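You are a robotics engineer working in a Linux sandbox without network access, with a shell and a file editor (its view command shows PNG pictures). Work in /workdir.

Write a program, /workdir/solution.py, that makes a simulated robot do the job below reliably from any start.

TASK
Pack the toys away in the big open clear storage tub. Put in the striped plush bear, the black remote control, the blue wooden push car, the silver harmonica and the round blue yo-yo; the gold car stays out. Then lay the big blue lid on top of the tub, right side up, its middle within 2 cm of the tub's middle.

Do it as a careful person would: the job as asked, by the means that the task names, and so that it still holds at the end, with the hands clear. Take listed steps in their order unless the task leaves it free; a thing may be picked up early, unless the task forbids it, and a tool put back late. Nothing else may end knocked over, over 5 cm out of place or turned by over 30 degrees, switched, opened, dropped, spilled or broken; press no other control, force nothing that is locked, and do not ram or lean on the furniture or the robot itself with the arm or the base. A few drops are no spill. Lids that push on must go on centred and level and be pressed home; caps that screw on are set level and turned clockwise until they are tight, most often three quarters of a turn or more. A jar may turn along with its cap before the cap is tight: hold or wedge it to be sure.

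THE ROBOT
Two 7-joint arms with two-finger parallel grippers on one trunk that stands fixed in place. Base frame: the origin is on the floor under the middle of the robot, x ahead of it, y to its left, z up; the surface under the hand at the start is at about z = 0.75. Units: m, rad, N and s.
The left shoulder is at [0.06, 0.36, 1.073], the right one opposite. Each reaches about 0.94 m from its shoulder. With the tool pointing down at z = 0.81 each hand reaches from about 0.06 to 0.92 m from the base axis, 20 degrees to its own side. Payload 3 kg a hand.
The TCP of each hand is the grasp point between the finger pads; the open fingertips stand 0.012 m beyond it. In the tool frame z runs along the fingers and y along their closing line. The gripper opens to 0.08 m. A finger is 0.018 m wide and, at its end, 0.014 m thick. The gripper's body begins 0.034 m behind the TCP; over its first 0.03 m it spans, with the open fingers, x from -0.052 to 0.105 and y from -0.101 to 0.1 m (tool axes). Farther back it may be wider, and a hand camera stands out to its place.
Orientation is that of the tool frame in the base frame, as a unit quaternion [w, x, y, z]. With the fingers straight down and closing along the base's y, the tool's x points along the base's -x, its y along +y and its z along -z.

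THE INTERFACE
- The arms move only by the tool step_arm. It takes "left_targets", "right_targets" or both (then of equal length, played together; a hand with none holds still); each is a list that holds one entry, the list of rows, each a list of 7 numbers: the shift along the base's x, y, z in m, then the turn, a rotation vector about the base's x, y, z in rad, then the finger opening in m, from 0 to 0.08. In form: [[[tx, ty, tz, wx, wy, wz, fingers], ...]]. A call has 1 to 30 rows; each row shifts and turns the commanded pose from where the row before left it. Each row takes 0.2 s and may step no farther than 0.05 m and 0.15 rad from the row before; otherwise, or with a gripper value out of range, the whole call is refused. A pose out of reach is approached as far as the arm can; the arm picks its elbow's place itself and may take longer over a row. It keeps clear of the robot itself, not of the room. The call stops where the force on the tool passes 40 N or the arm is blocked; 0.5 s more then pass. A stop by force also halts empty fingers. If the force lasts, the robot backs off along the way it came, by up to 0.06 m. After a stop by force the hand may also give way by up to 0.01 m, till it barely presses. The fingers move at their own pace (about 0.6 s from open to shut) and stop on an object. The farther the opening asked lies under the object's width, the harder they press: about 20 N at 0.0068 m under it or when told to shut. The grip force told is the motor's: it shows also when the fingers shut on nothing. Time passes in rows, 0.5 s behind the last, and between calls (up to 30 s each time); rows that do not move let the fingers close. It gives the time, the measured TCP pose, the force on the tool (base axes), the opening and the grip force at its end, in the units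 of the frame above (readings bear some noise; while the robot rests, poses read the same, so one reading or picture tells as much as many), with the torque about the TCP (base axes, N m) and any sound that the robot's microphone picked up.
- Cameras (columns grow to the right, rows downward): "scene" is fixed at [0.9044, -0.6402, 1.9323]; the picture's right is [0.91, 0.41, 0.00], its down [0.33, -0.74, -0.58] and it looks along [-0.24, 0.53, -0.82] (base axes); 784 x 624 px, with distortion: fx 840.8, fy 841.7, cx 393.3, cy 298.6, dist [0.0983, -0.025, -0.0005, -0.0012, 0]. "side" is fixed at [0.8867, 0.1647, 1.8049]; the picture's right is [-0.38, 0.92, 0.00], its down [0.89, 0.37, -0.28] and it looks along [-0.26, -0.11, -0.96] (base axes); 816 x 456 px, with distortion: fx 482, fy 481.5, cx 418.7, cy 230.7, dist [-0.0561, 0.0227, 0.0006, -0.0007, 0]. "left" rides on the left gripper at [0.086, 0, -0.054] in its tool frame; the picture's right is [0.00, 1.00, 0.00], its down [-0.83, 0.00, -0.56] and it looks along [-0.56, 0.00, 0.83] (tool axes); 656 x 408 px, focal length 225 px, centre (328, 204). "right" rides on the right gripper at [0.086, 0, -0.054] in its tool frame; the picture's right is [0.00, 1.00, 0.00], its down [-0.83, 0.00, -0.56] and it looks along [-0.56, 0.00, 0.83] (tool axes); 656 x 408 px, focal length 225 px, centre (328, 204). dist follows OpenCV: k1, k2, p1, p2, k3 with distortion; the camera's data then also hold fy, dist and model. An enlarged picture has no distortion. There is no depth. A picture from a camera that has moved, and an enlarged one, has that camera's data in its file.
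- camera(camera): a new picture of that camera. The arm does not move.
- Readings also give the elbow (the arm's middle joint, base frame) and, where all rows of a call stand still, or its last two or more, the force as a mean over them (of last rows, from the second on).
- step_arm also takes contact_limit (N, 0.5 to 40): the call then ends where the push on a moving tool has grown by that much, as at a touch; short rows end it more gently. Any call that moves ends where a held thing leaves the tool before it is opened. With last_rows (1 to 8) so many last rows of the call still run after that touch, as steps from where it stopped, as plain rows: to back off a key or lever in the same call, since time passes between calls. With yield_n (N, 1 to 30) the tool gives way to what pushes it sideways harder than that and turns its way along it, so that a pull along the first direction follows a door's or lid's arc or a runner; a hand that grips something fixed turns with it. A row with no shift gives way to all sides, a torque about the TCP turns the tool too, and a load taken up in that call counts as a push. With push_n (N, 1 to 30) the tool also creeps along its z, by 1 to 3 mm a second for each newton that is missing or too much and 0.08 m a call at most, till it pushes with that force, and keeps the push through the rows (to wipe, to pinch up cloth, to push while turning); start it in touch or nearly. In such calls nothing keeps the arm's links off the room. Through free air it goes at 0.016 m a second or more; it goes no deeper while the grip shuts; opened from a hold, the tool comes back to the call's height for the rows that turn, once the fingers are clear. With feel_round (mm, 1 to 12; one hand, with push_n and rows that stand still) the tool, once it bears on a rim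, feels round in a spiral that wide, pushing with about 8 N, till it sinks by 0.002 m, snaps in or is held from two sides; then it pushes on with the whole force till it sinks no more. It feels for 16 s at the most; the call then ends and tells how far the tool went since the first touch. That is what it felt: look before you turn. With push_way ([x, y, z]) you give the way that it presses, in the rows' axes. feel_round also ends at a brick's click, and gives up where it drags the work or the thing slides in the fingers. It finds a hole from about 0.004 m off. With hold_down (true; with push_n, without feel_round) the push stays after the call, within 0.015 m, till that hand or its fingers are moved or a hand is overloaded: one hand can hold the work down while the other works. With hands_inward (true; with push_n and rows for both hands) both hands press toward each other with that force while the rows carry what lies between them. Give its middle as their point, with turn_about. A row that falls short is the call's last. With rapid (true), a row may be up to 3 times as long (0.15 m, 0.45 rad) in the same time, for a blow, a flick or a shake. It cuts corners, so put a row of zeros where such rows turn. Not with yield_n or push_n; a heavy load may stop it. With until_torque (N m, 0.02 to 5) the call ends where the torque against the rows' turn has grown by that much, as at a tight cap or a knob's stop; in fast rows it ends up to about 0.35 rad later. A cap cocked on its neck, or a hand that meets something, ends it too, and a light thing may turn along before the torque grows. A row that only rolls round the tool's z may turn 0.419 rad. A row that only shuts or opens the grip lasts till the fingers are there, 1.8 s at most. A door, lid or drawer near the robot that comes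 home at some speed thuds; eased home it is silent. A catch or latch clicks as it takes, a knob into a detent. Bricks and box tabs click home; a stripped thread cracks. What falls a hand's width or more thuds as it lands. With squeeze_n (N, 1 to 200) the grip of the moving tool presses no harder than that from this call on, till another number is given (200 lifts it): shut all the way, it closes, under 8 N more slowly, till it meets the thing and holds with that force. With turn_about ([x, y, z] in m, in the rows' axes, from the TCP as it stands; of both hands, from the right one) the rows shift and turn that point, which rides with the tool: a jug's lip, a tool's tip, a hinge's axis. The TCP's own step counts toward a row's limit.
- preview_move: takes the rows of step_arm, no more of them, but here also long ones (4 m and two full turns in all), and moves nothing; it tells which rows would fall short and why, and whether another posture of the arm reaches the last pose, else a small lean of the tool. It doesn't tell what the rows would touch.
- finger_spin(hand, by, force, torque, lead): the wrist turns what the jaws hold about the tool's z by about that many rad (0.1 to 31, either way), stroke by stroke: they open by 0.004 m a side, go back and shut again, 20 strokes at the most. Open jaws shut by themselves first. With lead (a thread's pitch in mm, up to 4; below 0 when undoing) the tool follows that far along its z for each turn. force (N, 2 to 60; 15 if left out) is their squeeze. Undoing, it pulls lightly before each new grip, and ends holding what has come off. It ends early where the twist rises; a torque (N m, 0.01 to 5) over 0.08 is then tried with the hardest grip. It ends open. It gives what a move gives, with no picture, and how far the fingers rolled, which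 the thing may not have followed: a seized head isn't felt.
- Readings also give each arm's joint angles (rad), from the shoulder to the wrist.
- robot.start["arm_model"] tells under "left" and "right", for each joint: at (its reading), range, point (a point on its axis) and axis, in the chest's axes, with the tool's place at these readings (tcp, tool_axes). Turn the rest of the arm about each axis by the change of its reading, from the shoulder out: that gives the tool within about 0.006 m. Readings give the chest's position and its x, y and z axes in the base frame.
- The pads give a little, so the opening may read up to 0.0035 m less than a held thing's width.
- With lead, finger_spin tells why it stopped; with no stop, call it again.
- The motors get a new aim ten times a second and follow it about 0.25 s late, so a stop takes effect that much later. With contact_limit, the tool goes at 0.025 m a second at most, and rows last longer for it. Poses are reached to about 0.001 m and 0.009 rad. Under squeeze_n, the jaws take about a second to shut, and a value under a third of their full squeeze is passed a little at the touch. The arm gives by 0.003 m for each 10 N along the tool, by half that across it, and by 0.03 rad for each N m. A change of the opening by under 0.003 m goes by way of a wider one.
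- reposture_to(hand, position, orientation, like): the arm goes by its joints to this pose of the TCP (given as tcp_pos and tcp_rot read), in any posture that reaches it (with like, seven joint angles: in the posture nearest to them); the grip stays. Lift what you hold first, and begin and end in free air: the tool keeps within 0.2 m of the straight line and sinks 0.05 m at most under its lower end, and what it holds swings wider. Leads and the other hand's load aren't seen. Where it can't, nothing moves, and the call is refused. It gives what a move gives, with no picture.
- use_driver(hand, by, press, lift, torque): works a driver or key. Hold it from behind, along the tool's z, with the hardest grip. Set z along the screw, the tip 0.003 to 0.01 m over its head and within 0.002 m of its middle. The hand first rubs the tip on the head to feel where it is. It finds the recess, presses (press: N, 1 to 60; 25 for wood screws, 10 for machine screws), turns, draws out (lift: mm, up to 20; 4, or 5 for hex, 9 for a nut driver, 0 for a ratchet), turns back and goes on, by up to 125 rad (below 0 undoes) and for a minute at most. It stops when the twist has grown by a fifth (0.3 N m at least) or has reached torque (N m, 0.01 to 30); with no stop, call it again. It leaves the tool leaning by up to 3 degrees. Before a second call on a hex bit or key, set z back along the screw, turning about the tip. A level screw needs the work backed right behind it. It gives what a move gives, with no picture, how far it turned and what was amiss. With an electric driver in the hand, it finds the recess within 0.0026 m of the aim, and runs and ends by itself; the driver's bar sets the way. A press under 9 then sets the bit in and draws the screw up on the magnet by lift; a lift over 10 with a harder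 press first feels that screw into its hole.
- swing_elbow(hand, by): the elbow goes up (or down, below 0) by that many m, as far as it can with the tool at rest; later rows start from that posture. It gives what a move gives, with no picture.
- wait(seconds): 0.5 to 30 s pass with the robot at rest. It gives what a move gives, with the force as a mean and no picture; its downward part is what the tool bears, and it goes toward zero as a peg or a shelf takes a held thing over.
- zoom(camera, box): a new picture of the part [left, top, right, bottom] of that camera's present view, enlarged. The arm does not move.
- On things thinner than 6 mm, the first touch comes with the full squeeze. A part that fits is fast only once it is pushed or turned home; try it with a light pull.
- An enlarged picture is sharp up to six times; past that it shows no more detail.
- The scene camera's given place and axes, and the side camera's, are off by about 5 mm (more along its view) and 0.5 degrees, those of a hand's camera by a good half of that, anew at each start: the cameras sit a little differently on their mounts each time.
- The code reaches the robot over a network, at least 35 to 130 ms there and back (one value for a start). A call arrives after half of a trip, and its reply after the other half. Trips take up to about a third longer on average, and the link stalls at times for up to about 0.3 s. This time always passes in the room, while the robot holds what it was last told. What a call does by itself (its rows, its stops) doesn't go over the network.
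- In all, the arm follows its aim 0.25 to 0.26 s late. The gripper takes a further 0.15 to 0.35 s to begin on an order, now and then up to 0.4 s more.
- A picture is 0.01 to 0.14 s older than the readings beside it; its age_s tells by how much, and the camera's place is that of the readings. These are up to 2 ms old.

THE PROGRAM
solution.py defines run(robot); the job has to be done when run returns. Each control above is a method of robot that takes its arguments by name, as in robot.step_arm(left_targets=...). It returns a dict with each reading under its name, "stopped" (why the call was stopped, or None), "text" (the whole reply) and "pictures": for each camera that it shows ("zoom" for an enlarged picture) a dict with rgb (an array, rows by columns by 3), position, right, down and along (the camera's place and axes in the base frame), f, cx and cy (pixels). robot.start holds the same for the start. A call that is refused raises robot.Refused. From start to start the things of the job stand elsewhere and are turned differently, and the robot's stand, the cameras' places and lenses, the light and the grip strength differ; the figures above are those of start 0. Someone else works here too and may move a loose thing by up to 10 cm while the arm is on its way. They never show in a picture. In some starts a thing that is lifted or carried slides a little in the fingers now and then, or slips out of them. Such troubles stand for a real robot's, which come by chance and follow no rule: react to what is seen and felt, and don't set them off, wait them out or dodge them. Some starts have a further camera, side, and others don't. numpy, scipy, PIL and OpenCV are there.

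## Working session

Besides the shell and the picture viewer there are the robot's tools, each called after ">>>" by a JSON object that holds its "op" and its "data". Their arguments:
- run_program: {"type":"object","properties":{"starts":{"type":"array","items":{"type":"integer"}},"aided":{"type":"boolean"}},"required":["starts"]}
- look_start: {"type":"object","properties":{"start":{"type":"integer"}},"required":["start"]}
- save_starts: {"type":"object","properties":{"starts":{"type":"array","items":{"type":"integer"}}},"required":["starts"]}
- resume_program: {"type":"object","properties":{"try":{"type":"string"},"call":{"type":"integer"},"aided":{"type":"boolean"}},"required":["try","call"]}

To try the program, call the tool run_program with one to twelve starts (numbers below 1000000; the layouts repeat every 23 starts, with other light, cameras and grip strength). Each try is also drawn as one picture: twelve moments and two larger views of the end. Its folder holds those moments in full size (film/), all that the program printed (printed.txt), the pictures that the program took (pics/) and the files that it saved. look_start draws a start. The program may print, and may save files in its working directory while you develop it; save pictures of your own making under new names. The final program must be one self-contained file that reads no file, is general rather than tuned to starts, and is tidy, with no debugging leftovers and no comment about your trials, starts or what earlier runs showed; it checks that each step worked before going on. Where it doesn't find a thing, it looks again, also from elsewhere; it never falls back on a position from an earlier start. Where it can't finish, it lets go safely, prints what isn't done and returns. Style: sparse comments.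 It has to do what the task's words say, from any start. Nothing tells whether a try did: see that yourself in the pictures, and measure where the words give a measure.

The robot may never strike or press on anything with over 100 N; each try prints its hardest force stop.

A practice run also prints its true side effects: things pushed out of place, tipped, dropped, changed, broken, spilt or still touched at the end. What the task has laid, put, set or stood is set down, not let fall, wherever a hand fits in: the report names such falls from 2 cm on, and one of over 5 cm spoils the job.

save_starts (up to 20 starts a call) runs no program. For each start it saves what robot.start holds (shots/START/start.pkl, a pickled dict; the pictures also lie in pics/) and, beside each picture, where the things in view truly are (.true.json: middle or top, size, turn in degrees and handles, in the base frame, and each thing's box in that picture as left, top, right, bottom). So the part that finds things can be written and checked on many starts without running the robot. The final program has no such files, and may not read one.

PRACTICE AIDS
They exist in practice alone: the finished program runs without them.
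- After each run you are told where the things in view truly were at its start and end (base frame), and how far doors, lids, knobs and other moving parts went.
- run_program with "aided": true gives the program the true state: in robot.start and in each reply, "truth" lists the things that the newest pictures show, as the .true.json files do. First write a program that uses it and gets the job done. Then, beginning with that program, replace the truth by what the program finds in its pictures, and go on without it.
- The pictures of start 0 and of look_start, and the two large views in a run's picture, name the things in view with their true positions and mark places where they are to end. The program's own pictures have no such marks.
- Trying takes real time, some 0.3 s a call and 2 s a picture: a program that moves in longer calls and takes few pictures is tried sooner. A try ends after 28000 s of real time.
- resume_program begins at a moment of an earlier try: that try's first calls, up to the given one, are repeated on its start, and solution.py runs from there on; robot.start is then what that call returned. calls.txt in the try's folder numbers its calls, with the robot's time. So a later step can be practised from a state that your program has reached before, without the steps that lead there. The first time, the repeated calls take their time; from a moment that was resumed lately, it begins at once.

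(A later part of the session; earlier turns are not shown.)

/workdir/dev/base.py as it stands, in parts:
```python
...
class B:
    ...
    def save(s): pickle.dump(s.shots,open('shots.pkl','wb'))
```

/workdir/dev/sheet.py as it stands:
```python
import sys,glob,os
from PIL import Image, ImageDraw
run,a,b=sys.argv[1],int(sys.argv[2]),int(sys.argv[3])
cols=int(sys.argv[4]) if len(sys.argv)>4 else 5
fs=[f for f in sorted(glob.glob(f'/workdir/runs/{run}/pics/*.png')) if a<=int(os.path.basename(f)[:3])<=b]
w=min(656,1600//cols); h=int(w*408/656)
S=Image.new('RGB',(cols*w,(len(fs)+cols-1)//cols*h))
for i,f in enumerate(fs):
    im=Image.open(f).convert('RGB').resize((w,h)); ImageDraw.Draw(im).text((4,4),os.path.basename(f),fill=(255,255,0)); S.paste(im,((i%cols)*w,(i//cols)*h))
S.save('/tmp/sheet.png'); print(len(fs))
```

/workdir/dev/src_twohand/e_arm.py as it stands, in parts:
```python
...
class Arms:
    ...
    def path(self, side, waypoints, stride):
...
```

```bash
cd /workdir && cat src/f_world.py; grep -n "def plan_lid" -B22 -A32 src/c_plan.py
```

```text
# ---------------------------------------------------------------- keeping track

# Camera places for the left hand, mirrored for the right: x, y, height, heading and slant.
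TOURS = (((0.40, 0.24, 0.36, 0, 12), (0.58, 0.36, 0.30, -75, 26), (0.62, 0.20, 0.32, -5, 32), (0.56, 0.44, 0.36, 0, 20)),
         ((0.66, 0.34, 0.32, 0, 24), (0.52, 0.17, 0.36, -15, 14), (0.34, 0.30, 0.34, -40, 14), (0.42, 0.50, 0.38, 15, 14)))
FOUND, SEEN = 0.52, 0.4


def nearer_side(point):
    return "left" if point[1] > 0 else "right"


def vantage(side, point, aside):
    """A pose for looking down on a point, as steeply as the reach allows."""
    out = point[:2] - SHOULDER[side][:2]
    heading, height = np.arctan2(out[1], out[0]), np.clip(point[2] - TABLE + 0.26, 0.31, 0.37)
    for slant in np.arange(8, 60, 4) * DEG:
        place = apply(shift(*point) @ turn(z=heading), (-0.31 * np.tan(slant - 8 * DEG), aside, 0))
        tool = looking_from(*place[:2], height, heading, slant)
        if reachable(side, tool, 0.02):
            break
    return tool


def drift(a, b):
    """The farthest that any point of a thing lies apart between two sightings."""
    if a.shape is not b.shape:
        return np.inf
    return np.linalg.norm(apply(a.pose, a.shape.hull) - apply(b.pose, a.shape.hull), axis=1).max()


class World:
    """What is known of the things, and the looks that keep it up to date."""

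    def __init__(self, robot, arms):
        self.robot, self.arms = robot, arms
        self.mounts = dict.fromkeys(SIDES, np.eye(4))
        self.tub = self.clutter = None
        self.mapped = False
        self.things, self.lost = {}, {}
        self.vacated = []
        self.inspection = None

    def lose(self, item, point):
        self.things.pop(item, None)
        self.lost[item] = point

    def put(self, item, thing):
        self.lost.pop(item, None)
        self.things[item] = thing

    def in_tub(self, point, margin=0.0):
        return squircle_norm(self.tub, point[..., :2]) < TUB_WALL + margin

    def packed(self, but=None):
        return {item: thing for item, thing in self.things.items()
                if item in TOYS and item is not but and self.in_tub(thing.middle)}

    def blue_toys(self):
        return [self.things[toy] for toy in (CAR, YOYO) if toy in self.things]

    def over_tub(self, but=None):
        """What may hide the tub or a toy in it."""
        lid = self.things.get(LID)
        return list(self.packed(but).values()) + ([lid] if lid and lid.top > TABLE + 0.05 else [])

    def obstacles(self, but, tub=True):
        relief = self.clutter.with_tub(self.tub) if tub else self.clutter
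        for item, thing in self.things.items():
            if item is not but and (tub or item not in self.packed()):
                relief = relief.with_thing(thing)
        return relief

    def surround(self, item):
        others = [thing for other, thing in self.things.items() if other is not item and other is not LID]
        if item is LID or item in self.packed():
            return Surround(others)
        return Surround(others + [Sighting(TUB, self.tub)], self.clutter)

    def shoot(self, side):
        picture = self.robot.camera(camera=side)["pictures"][side]
        return View(side, picture, self.arms.width(side), self.mounts[side])

    def look_over(self, point, side=None):
        side = side or nearer_side(point)
        views = []
        for aside in (-0.06, 0.06):
            self.arms.reach(side, vantage(side, point, aside))
            views.append(self.shoot(side))
            if self.mapped:
                self.clutter = weed_clutter(self.clutter, views[-1])
        return views

    def look_back(self, side, place, height):
        """A view with the hand turned round, which takes the camera farther out."""
        back = SHOULDER[side][:2] - place
        self.arms.reach(side, looking_from(*place, height, np.arctan2(back[1], back[0]), 20 * DEG))
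        return self.shoot(side)

    def look_behind_tub(self):
        middle = self.tub[:2, 3]
        return [self.look_back(nearer_side(middle), middle + 0.22 * np.array([np.cos(bearing), np.sin(bearing)]), 0.33)
                for bearing in (-55 * DEG, 0, 55 * DEG)]

    def shows_key(self, remote):
        """Tells whether the remote's orange key is to be seen, so that it does not lie on it."""
        key = apply(remote.pose, next(part.skin for part in remote.shape.parts if part.colour == "orange"))
        middle, across = key.mean(0), remote.pose[:3, 1]
        place = middle + 3 * across * (across @ (middle - remote.middle))
        with suppress(Halt):
            view = self.look_back(nearer_side(place), place[:2], 0.26)
            return np.mean(sample(view.paints["orange"], view.project(key)[None])) > 0.45
        return False

    def survey(self):
        """Look over the whole table, and again from elsewhere, until all is found."""
        for number, tour in enumerate(TOURS * 2):
            views = []
            for x, y, height, heading, slant in tour:
                self.arms.travel({side: looking_from(x, s * y, height, s * heading * DEG, slant * DEG)
                                  for side, s in SIDES.items()})
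                views += map(self.shoot, SIDES)
            if not (self.calibrate(views, 0.85 - 0.1 * number) if self.tub is None else self.find_tub(views)):
                continue
            if number > 1 or not self.mapped:
                self.clutter, self.mapped = map_clutter(views), False
            for item in (LID, BEAR, CAR, YOYO, REMOTE, HARMONICA):
                if item not in self.things:
                    self.find(item, views)
            if len(self.things) > len(TOYS):
                if not self.mapped:
                    self.clutter, self.mapped = map_clutter(views, [*self.things.values(), Sighting(TUB, self.tub)]), True
                return
        missing = ["tub"] if self.tub is None else [item.name for item in (*TOYS, LID) if item not in self.things]
        raise GiveUp("these are not to be seen: " + ", ".join(missing))

    def calibrate(self, views, least_share):
        """Find the empty tub together with how the cameras sit on their mounts, from these views and steep ones."""
        rough = search_tub(views, mounts=self.mounts)
        if not rough:
            return False
        steep = [view for side in SIDES for view in self.look_over(rough[0][:3, 3], side)]
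        close = search_tub(steep, mounts=rough[1])
        if not close or gap(rough[0], close[0]) > 0.012:
            return False
        tub, mounts, share = fit_tub(steep + views, close[0], mounts=close[1])
        if share < least_share:
            return False
        self.tub, self.mounts = tub, mounts
        for view in views:
            view.remount(mounts[view.side])
        return True

    def move_tub(self, tub):
        tub = on_table(*tub[:2, 3], yaw_of(self.tub) + wrap(yaw_of(tub) - yaw_of(self.tub), np.pi / 2))
        for thing in self.packed().values():
            thing.pose = tub @ np.linalg.inv(self.tub) @ thing.pose
        self.tub = tub

    def correct_tub(self, tub, views, hiders):
        """A single view is trusted only for a clear move, the more so when the lid hides most of the rim."""
        covered = any(thing.shape is LID_SHAPE for thing in [*hiders, *self.over_tub()])
        if len(views) > 1 or gap(tub, self.tub) > (0.018 if covered else 0.006):
            self.move_tub(tub)

    def track_tub(self, views, hiders=()):
        """Tells whether the tub is still seen about where it was."""
        tub, _, share = fit_tub(views, self.tub, [*hiders, *self.over_tub()])
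        seen = share > 0.7 or share > 0.4 and gap(tub, self.tub) < 0.006
        if seen:
            self.correct_tub(tub, views, hiders)
        return seen

    def find_tub(self, views, hiders=()):
        if self.track_tub(views, hiders):
            return True
        fit = search_tub(views, hiders)
        if fit:
            self.correct_tub(fit[0], views, hiders)
        return bool(fit)

    def find(self, item, views):
        """Search these views for a thing outside the tub."""
        surround = self.surround(item)
        allowed = (PLAN[..., 0] > 0.2) & (np.abs(PLAN[..., 1]) < 0.7)
        if item is not LID:
            taken = self.clutter
            for thing in surround.things:
                taken = taken if thing.shape is TUB else taken.with_thing(thing)
            allowed &= (taken.at(PLAN) == 0) & ~self.in_tub(PLAN, 0.008)
        misses = sum(np.linalg.norm(PLAN - place[:2], axis=2) < 0.03 for other, place in self.vacated if other is item)
        allowed &= misses < (2 if self.mapped else 1)
        may_lean = item is LID and item in self.lost
        thing = find_thing(views, item, surround, allowed, (0.0, 0.05, LID_SEAT) if may_lean else (0.0,))
        if thing and may_lean:
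            lid = fit_lid(views, thing, self.blue_toys())
            propped = lid.tilt > 5 * DEG or max(lid.top, thing.top) > TABLE + 0.04
            if lid.score > thing.score + (-0.02 if propped else 0.025):
                thing = lid
        if thing and thing.score > FOUND:
            self.put(item, thing)
        return item in self.things

    def recheck(self, item, side):
        """The thing as this hand sees it now, near where it was."""
        thing = self.things[item]
        matcher = Matcher([self.shoot(side)], thing, self.surround(item))
        best = matcher.fit(thing, FLAT)
        if self.arms.aim[side][2, 3] > thing.top + 0.03 and thing.tilt < DEG:
            other = matcher.fit_any(item, thing)
            best = other if other.score > best.score + 0.015 else best
        return matcher.scored(best)

    def inspect(self):
        """Measure the tub and what lies in it or on it."""
        lid = self.things.get(LID)
        if lid and (self.in_tub(lid.middle) or lid.bottom > TABLE + 0.07):
            return self.inspect_lid(lid)
        views = self.look_over(self.tub[:3, 3])
        if not self.find_tub(views):
            return self.survey()
        if self.inspection:
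            for view, earlier in zip(views, self.inspection[0]):
                # Steel has the colour of the tub's floor, so there it shows only as a change.
                new = novelty(view, earlier, self.tub @ np.linalg.inv(self.inspection[1]))
                view.paints.update({colour: view.paints[colour] * new for colour in ("steel", "steel flank")})
        for toy in TOYS[::-1]:
            if toy in self.packed() or toy in self.lost and self.in_tub(self.lost[toy], 0.1):
                self.find_inside(toy, views)
        if HARMONICA in self.things and HARMONICA not in self.packed():
            self.inspection = views, self.tub

    def inspect_lid(self, lid):
        lid = fit_lid(self.look_over(lid.middle), lid, self.blue_toys())
        if lid.score < FOUND:
            return self.lose(LID, lid.middle)
        self.put(LID, lid)
        # The lid lies this low only with the rim in its groove, and then it shows where the tub is.
        if lid.tilt < 2 * DEG and abs(lid.pose[2, 3] - TABLE - LID_SEAT) < 0.003:
            self.move_tub(lid.pose)

    def find_inside(self, toy, views):
        surround = Surround(self.over_tub(toy))
        fits = []
        if toy in self.things:
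            matcher = Matcher(views, self.things[toy], surround)
            if matcher.whole < 0.6:
                return
            fits.append(matcher.scored(matcher.fit(self.things[toy], LOOSE)))
        if not fits or fits[0].score < FOUND:
            fits.append(find_thing(views, toy, surround, self.in_tub(PLAN), (TUB_FLOOR, 0.04)))
        best = max(filter(None, fits), key=lambda fit: fit.score, default=None)
        risen = best and toy in self.things and best.top > self.things[toy].top + 0.02
        if best and best.score > (FOUND if risen else SEEN):
            self.put(toy, best)

    def refresh(self):
        """Look for what was lost round where it was last, then in the tub and behind it, then everywhere."""
        if self.tub is None:
            self.survey()
        for item, point in list(self.lost.items()):
            self.find(item, self.look_over(point))
        self.inspect()
        for item in list(self.lost):
            self.find(item, self.look_behind_tub())
        if self.lost:
            self.vacated += self.lost.items()
            self.survey()
384-            found.append(Grasp(side, tool, np.linalg.inv(tool) @ tub, Grip(0.0, TUB_HEIGHT, 0.006), 0.03, cost))
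385-    return min(found, key=lambda pinch: pinch.cost, default=None)
386-
387-
388-def plan_room(toy, thing, others, tub, limit):
389-    """The pinch and the shortest slide that take the tub out of the way of a grasp that costs less than the limit."""
390-    walls = Relief().with_tub(tub).grown(0.03)
391-    limbs = [np.vstack([apply(grasp.tool, hand_skin(grasp.opening)), forearm_skin(grasp.side, grasp.tool) - SAG * UP])
392-             for grasp in grasps(toy, thing, others, [])[:3] if grasp.cost < limit]
393-    for length, bearing, limb in product(np.arange(0, 0.13, 0.01), np.arange(0, 360, 15) * DEG, limbs):
394-        move = apply(turn(z=bearing), (length, 0, 0))
395-        if walls.overlap(limb - move) < 0 and (pinch := plan_haul(tub, others.with_thing(thing), move)):
396-            return (pinch, move) if length > 0.015 else None
397-    return None
398-
399-
400-def sagging(held):
401-    """How the lid sits in the hand, roughly, once it hangs by the pinched edge."""
402-    edge = np.linalg.inv(held)[:3, 3]
403-    return held @ shift(*edge) @ turn(*10 * DEG * unit(np.cross(edge, UP))) @ shift(*-edge)
404-
405-
406:def plan_lid(lid, tub, others, tried):
407-    """A grasp on the lid's bead, and the lid's pose on the tub."""
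408-    near = others.grown(0.012)
409-    grip, opening = Grip(0.0, 0.015, 0.016, y=LID_BEAD, leeway=0.009), 0.04
410-    plans = []
411-    for side, edge, half_turn, quarter, pitch in product(SIDES, range(4), (0, np.pi), range(4), (0, 0.2, -0.2, 0.4, -0.4)):
412-        pinch = turn(z=edge * np.pi / 2) @ shift(0, grip.y, grip.z + 0.01 * abs(pitch)) @ turn(z=half_turn) @ turn(y=pitch) @ DOWN
413-        seat = shift(z=LID_SEAT) @ turn(z=quarter * np.pi / 2)
414-        goal = tub @ seat
415-        tools = [lid @ pinch, goal @ pinch]
416-        if not all(reachable(side, shift(z=dz) @ tool, 0.01) for tool in tools for dz in (0, 0.1)):
417-            continue
418-        outer = [SIDES[side] * (tool[1, 3] - thing[1, 3]) / LID_BEAD for tool, thing in zip(tools, (lid, goal))]
419-        cost = abs(wrap(yaw_of(goal) - yaw_of(lid))) - 0.5 * outer[1] - 0.2 * outer[0] + repeats(tools[0], tried, 0.06)
420-        cost += 0.2 * sum(abs(lean_and_yaw(side, tool)[2]) for tool in tools)
421-        cost += 5 * abs(pitch) + 20 * (1 + tools[0][2, 2])
422-        cost += 600 * max(0, near.overlap(apply(tools[0], hand_skin(opening))), near.overlap(forearm_skin(side, tools[0])) + SAG)
423-        # The height of a leaning lid is known only roughly, so the fingers feel on down for it.
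424-        raised = tools[0][2, 3] - pinch[2, 3] - TABLE
425-        extra = raised if raised < 0.02 else 0.005
426-        deep = replace(grip, leeway=grip.leeway + max(extra, 0))
427-        plans.append((Grasp(side, shift(z=-extra) @ tools[0], np.linalg.inv(pinch), deep, opening, cost), seat))
428-    if not plans:
429-        raise Halt("no hand reaches both the lid and the tub")
430-    return min(plans, key=lambda plan: plan[0].cost)
```

```bash
cd /workdir && python3 dev/sheet.py 102_start546 274 289 3
```

```text
6
```

View /tmp/sheet.png

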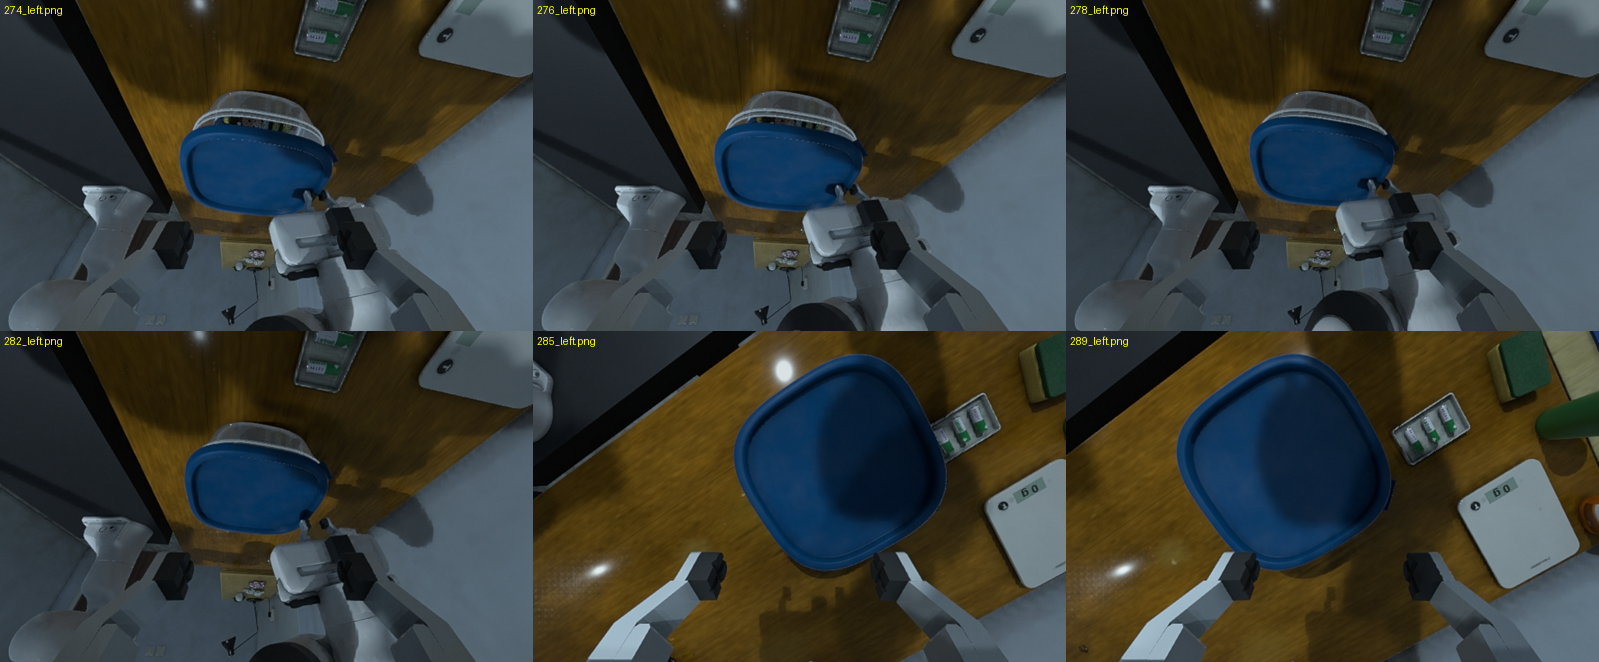

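```bash
cd /workdir && ls runs/102_start547/pics | grep png | tr '\n' ' ' | cut -c1-1200; echo; python3 dev/sheet.py 102_start547 40 112 5; python3 - <<'E'
import glob,re
tot=0;n=0
for d in sorted(glob.glob('/workdir/runs/099_*')+glob.glob('/workdir/runs/10[012]_*')):
    L=[l.split() for l in open(d+'/calls.txt') if l.strip()]
    names=[l[3] for l in L]
    waits=[i for i,n_ in enumerate(names) if n_=='wait']
    dbl=[(i+1,L[i][1]) for i in waits if i+1<len(names) and names[i+1]=='wait']
    if len(waits)!=5: print(d[-12:],len(L),'waits',len(waits),'double',dbl)
    tot+=len(dbl); n+=bool(dbl)
print(tot,n)
E
sed -n 1,133p src/e_arm.py
```

```text
000_left.png 000_right.png 000_scene.png 000_side.png 002_left.png 003_right.png 006_left.png 007_right.png 009_left.png 010_right.png 013_left.png 014_right.png 018_left.png 020_left.png 025_right.png 027_right.png 031_left.png 034_left.png 037_left.png 041_left.png 045_left.png 058_left.png 060_left.png 065_right.png 069_right.png 073_right.png 084_right.png 086_right.png 092_left.png 097_left.png 102_right.png 105_right.png 110_right.png 113_right.png 116_right.png 122_left.png 126_left.png 132_right.png 135_right.png 140_right.png 155_left.png 159_left.png 163_left.png 166_left.png 174_left.png 176_left.png 178_left.png 180_left.png 183_left.png 186_left.png 189_left.png 198_left.png 200_left.png 203_left.png 206_left.png 210_left.png 223_right.png 225_right.png 231_left.png 235_left.png 239_right.png 242_right.png 246_right.png 260_left.png 265_left.png 267_left.png 270_left.png 275_left.png 283_left.png 285_left.png 291_right.png 294_right.png 298_left.png 300_left.png 302_left.png 306_left.png 310_left.png 314_left.png 

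14
099_start442 165 waits 7 double [(112, '271.9')]
099_start466 233 waits 9 double [(159, '366.1'), (191, '429.4')]
099_start477 251 waits 7 double [(197, '463.8')]
100_start448 177 waits 7 double [(95, '238.3')]
100_start476 190 waits 6 double []
100_start528 204 waits 6 double []
101_start529 227 waits 9 double [(57, '133.1'), (110, '267.7')]
101_start531 204 waits 7 double [(78, '195.6')]
101_start532 228 waits 7 double [(191, '481.1')]
101_start535 224 waits 7 double [(60, '142.3')]
101_start536 271 waits 7 double [(214, '530.2')]
101_start537 225 waits 9 double [(60, '142.9'), (103, '244.6')]
101_start538 174 waits 7 double [(135, '345.7')]
102_start544 214 waits 7 double [(114, '263.2')]
102_start545 202 waits 6 double []
102_start546 250 waits 7 double [(172, '417.1')]
102_start548 230 waits 9 double [(58, '143.7'), (168, '410.6')]
102_start549 208 waits 7 double [(61, '146.0')]
102_start551 208 waits 6 double []
19 15


# ---------------------------------------------------------------- moving

TRAVEL = TABLE + 0.22
UPPER_ARM, FOREARM = 0.3266, 0.3928


def plain_posture(side, tool):
    """Joint angles, roughly, with the elbow upright between shoulder and wrist."""
    x, y, z = reach = wrist_of(side, tool) - SHOULDER[side]
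    span = min(np.linalg.norm(reach), WRIST_REACH)
    raised = np.arccos((span ** 2 + UPPER_ARM ** 2 - FOREARM ** 2) / (2 * span * UPPER_ARM))
    bent = np.arccos((span ** 2 - UPPER_ARM ** 2 - FOREARM ** 2) / (2 * FOREARM * UPPER_ARM))
    shoulder, elbow = np.arctan2(np.hypot(x, y), z) - raised - 14.6 * DEG, bent + 26.7 * DEG
    wrist = np.pi - shoulder - elbow - np.arcsin(tool[:2, 2] @ unit(reach[:2]))
    s = SIDES[side]
    return np.array([-s * np.arctan2(y, x), shoulder, 0, elbow, 0, wrist, s * lean_and_yaw(side, tool)[2] - np.pi / 4])


class Arms:
    """Straight, guarded moves of the two hands, and their latest readings."""

    def __init__(self, robot):
        self.robot, self.reading = robot, robot.start
        self.aim = {side: self.pose(side) for side in SIDES}
        self.opening = dict.fromkeys(SIDES, OPEN)

    def pose(self, side):
        pose = shift(*self.reading[f"{side}_tcp_pos"])
        pose[:3, :3] = Rotation.from_quat(np.roll(self.reading[f"{side}_tcp_rot"], -1)).as_matrix()
        return pose

    def width(self, side):
        return self.reading[f"{side}_width"]

    def holds(self, side):
        self.reading = self.robot.wait(seconds=0.5)
        return self.opening[side] == 0 and self.width(side) > 0.005

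    def rows(self, side, waypoints, stride):
        rows, here = [], self.aim[side]
        for goal in waypoints:
            start, end = (np.r_[pose[:3, 3], np.hstack(lean_and_yaw(side, pose)[:2])] for pose in (here, goal))
            change = end - start
            swing = np.linalg.norm(change[3:6]) + abs(change[6])
            count = int(np.ceil(max(np.linalg.norm(change[:3]) / stride, swing / min(0.14, 5 * stride), 1)))
            pace = np.ones(count) if count < 3 else np.r_[0.3, 0.7, np.ones(count), 0.6, 0.3, 0.15]
            for part in np.cumsum(pace) / pace.sum():
                state = start + part * change
                there = shift(*state[:3]) @ turn(*state[3:6]) @ turn(z=state[6]) @ DOWN
                step = np.r_[there[:3, 3] - here[:3, 3], rotvec(there @ np.linalg.inv(here)), self.opening[side]]
                rows.append(step.tolist())
                here = there
        return rows

    def follow(self, routes, stride, **options):
        """Move the hands along their waypoints, to arrive together, until a stop; gives how far short they ended."""
        rows = {side: self.rows(side, route, stride) for side, route in routes.items()}
        count = max(map(len, rows.values()))
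        for side in rows:
            rows[side][:0] = [[0.0] * 6 + [float(self.opening[side])]] * (count - len(rows[side]))
        for first in range(0, count, 30):
            targets = {f"{side}_targets": [rows[side][first:first + 30]] for side in rows}
            self.reading = self.robot.step_arm(**targets, **options)
            if self.reading["stopped"]:
                break
        misses = []
        for side, route in routes.items():
            off = np.linalg.inv(self.pose(side)) @ route[-1]
            misses.append(max(np.linalg.norm(off[:3, 3]), 0.1 * np.linalg.norm(rotvec(off))))
            self.aim[side] = self.pose(side) if self.reading["stopped"] or misses[-1] > 0.006 else route[-1]
        return max(misses)

    def go_both(self, routes, stride=0.04):
        if self.follow(routes, stride) > 0.012 or self.reading["stopped"]:
            raise Halt(self.reading["stopped"] or "the arm fell short")

    def go(self, side, *waypoints, stride=0.04):
        self.go_both({side: waypoints}, stride)

    def feel(self, side, goal, force=2.5, via=()):
        """Creep toward the goal until a touch; gives the way that is left."""
        self.aim[side] = self.pose(side)
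        return self.follow({side: [*via, goal]}, 0.004, contact_limit=force)

    def ease(self, side):
        """Take the load off fingertips that bear on something, since they may snag there as they shut."""
        if self.reading[f"{side}_contact_force"][2] > 1.5:
            self.follow({side: [shift(z=0.0018) @ self.aim[side]]}, 0.004)

    def back_off(self, side, step):
        self.aim[side] = self.pose(side)
        self.follow({side: [shift(z=0.004) @ self.aim[side] @ step]}, 0.01)

    def set_fingers(self, side, opening, squeeze=200):
        self.opening[side] = opening
        self.follow({side: [self.aim[side]]}, 0.04, squeeze_n=squeeze)

    def route(self, side, goal):
        """Up, across at a height that clears the tub, and down."""
        here = self.aim[side]
        if gap(here, goal) < 0.012 and np.abs(here - goal)[:3, :3].max() < 0.12:
            return [goal]
        return [at_height(pose, TRAVEL) for pose in (here, goal) if pose[2, 3] < TRAVEL - 0.005] + [goal]

    def unwind(self, side):
        """Bring a drifted elbow upright, since the arm cannot stretch out from such a posture."""
        if abs(self.reading[f"{side}_joint angles"][2]) < 0.4:
            return
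        self.follow({side: [at_height(self.aim[side], max(self.aim[side][2, 3], TRAVEL + 0.03))]}, 0.04)
        pose = self.pose(side)
        with suppress(self.robot.Refused):
            self.reading = self.robot.reposture_to(
                hand=side, position=pose[:3, 3].tolist(), like=plain_posture(side, pose).tolist(),
                orientation=np.roll(Rotation.from_matrix(pose[:3, :3]).as_quat(), 1).tolist())
            self.aim[side] = pose

    def travel(self, goals):
        """Take the empty hands to these poses, opening them on the way."""
        for side in goals:
            self.unwind(side)
            self.opening[side] = OPEN
        self.go_both({side: self.route(side, goal) for side, goal in goals.items()})

    def park(self, side):
        rest = shift(0.52, 0.6 * SIDES[side], TABLE + 0.33) @ DOWN
        if gap(self.aim[side], rest) > 0.02:
            self.travel({side: rest})

    def reach(self, side, goal):
        self.park(OTHER[side])
        self.travel({side: goal})
```

View /tmp/sheet.png

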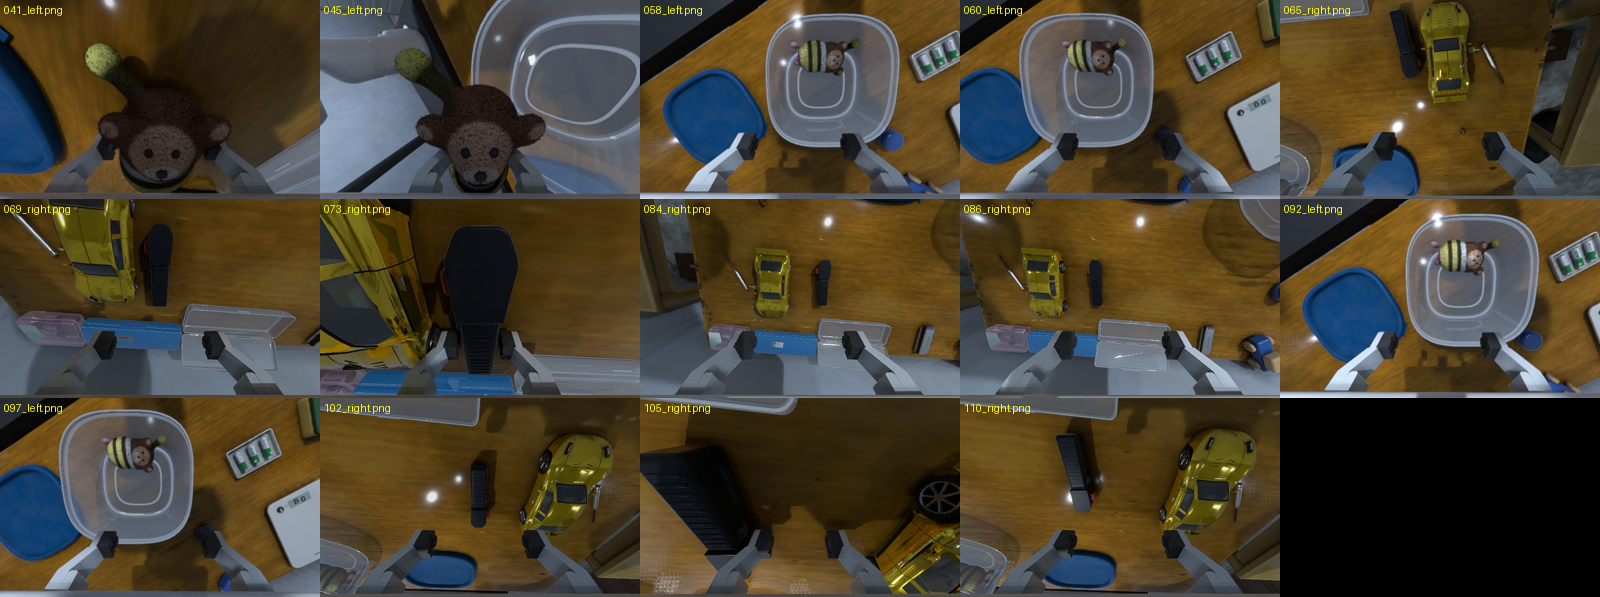

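```bash
cd /workdir && python3 - <<'E'
import glob,re,os
from PIL import Image, ImageDraw
rows=[]
for d in sorted(glob.glob('/workdir/runs/099_*')+glob.glob('/workdir/runs/10[012]_*')):
    L=[l.split() for l in open(d+'/calls.txt') if l.strip()]
    names=[l[3] for l in L]; t=[float(l[1]) for l in L]
    pics=[f for f in sorted(glob.glob(d+'/pics/*.png')) if not os.path.basename(f).startswith('000')]
    for i in range(len(L)-1):
        if names[i]=='wait' and names[i+1]=='wait':
            k=sum(n=='camera' for n in names[:i])
            print(d[-8:],i+1,' '.join(f'{names[j][:4]}{t[j]-t[j-1]:.1f}' for j in range(i-6,i)), len(pics)==names.count('camera'))
            rows.append((d[-3:],pics[k-1],pics[k]))
w,h=260,162
S=Image.new('RGB',(6*w,(len(rows)+2)//3*h))
for n,(s,a,b) in enumerate(rows):
    for m,f in enumerate((a,b)):
        im=Image.open(f).convert('RGB').resize((w,h)); ImageDraw.Draw(im).text((3,3),s+(' before' if m==0 else ' after'),fill=(255,255,0))
        S.paste(im,(((n%3)*2+m)*w,(n//3)*h))
S.save('/tmp/sheet.png')
E
```

```text
start442 112 came0.1 step2.2 step4.8 came0.1 step1.9 step2.0 True
start466 159 came0.0 step1.1 step4.7 came0.1 step1.3 step2.3 True
start466 191 came0.1 step1.5 step5.1 came0.0 step1.3 step2.8 True
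start477 197 came0.1 step1.1 step4.8 came0.1 step1.7 step2.6 True
start448 95 came0.1 step9.6 step1.9 came0.1 step1.5 step3.9 True
start529 57 came0.1 step1.6 step4.8 came0.0 step1.7 step4.3 True
start529 110 came0.1 step1.1 step4.7 came0.0 step1.8 step3.2 True
start531 78 came0.1 step1.2 step4.8 came0.1 step1.8 step2.5 True
start532 191 came0.0 step1.6 step4.5 came0.1 step1.3 step2.2 True
start535 60 came0.1 step1.6 step4.6 came0.0 step1.3 step4.9 True
start536 214 came0.0 step1.1 step4.7 came0.1 step1.9 step2.9 True
start537 60 came0.1 step1.7 step4.8 came0.1 step1.3 step2.4 True
start537 103 came0.1 step1.2 step4.6 came0.1 step1.9 step5.7 True
start538 135 came0.1 step1.1 step5.1 came0.1 step1.3 step3.3 True
start544 114 step2.7 came0.0 step9.3 came0.0 step1.5 step3.9 True
start546 172 came0.1 step9.6 step3.0 came0.1 step1.1 step3.7 True
start548 58 came0.1 step1.2 step4.8 came0.1 step2.2 step2.1 True
start548 168 came0.1 step1.1 step4.8 came0.1 step2.0 step2.3 True
start549 61 came0.1 step1.1 step4.8 came0.1 step1.7 step2.6 True
```

View /tmp/sheet.png

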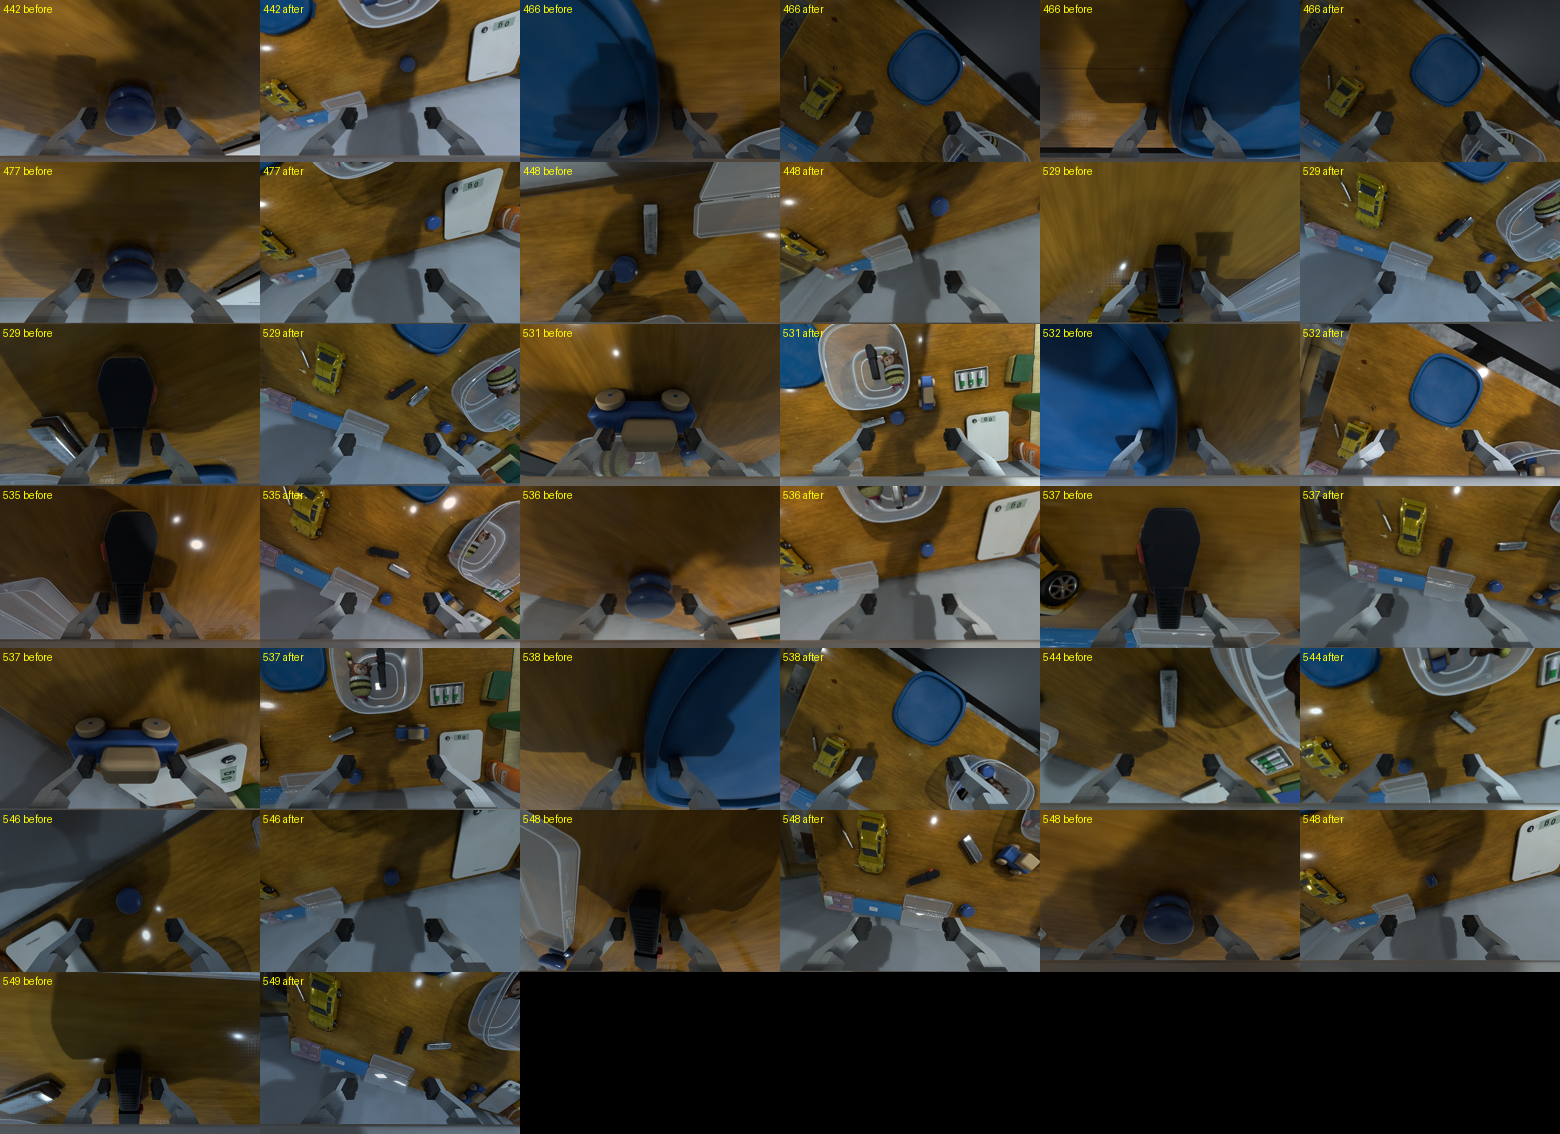

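```bash
cd /workdir && md5sum solution.py runs/099_*/solution.py runs/10[012]_*/solution.py | cut -d' ' -f1 | sort | uniq -c && for d in runs/099_* runs/10[012]_*; do s=${d##*_}; n=$(ls -d runs/*_$s | wc -l); [ $n -gt 1 ] && echo "$s used $n times"; done; echo checked
```

```text
     47 fb007bf0d5847f6943af778cf25cf903
checked
```

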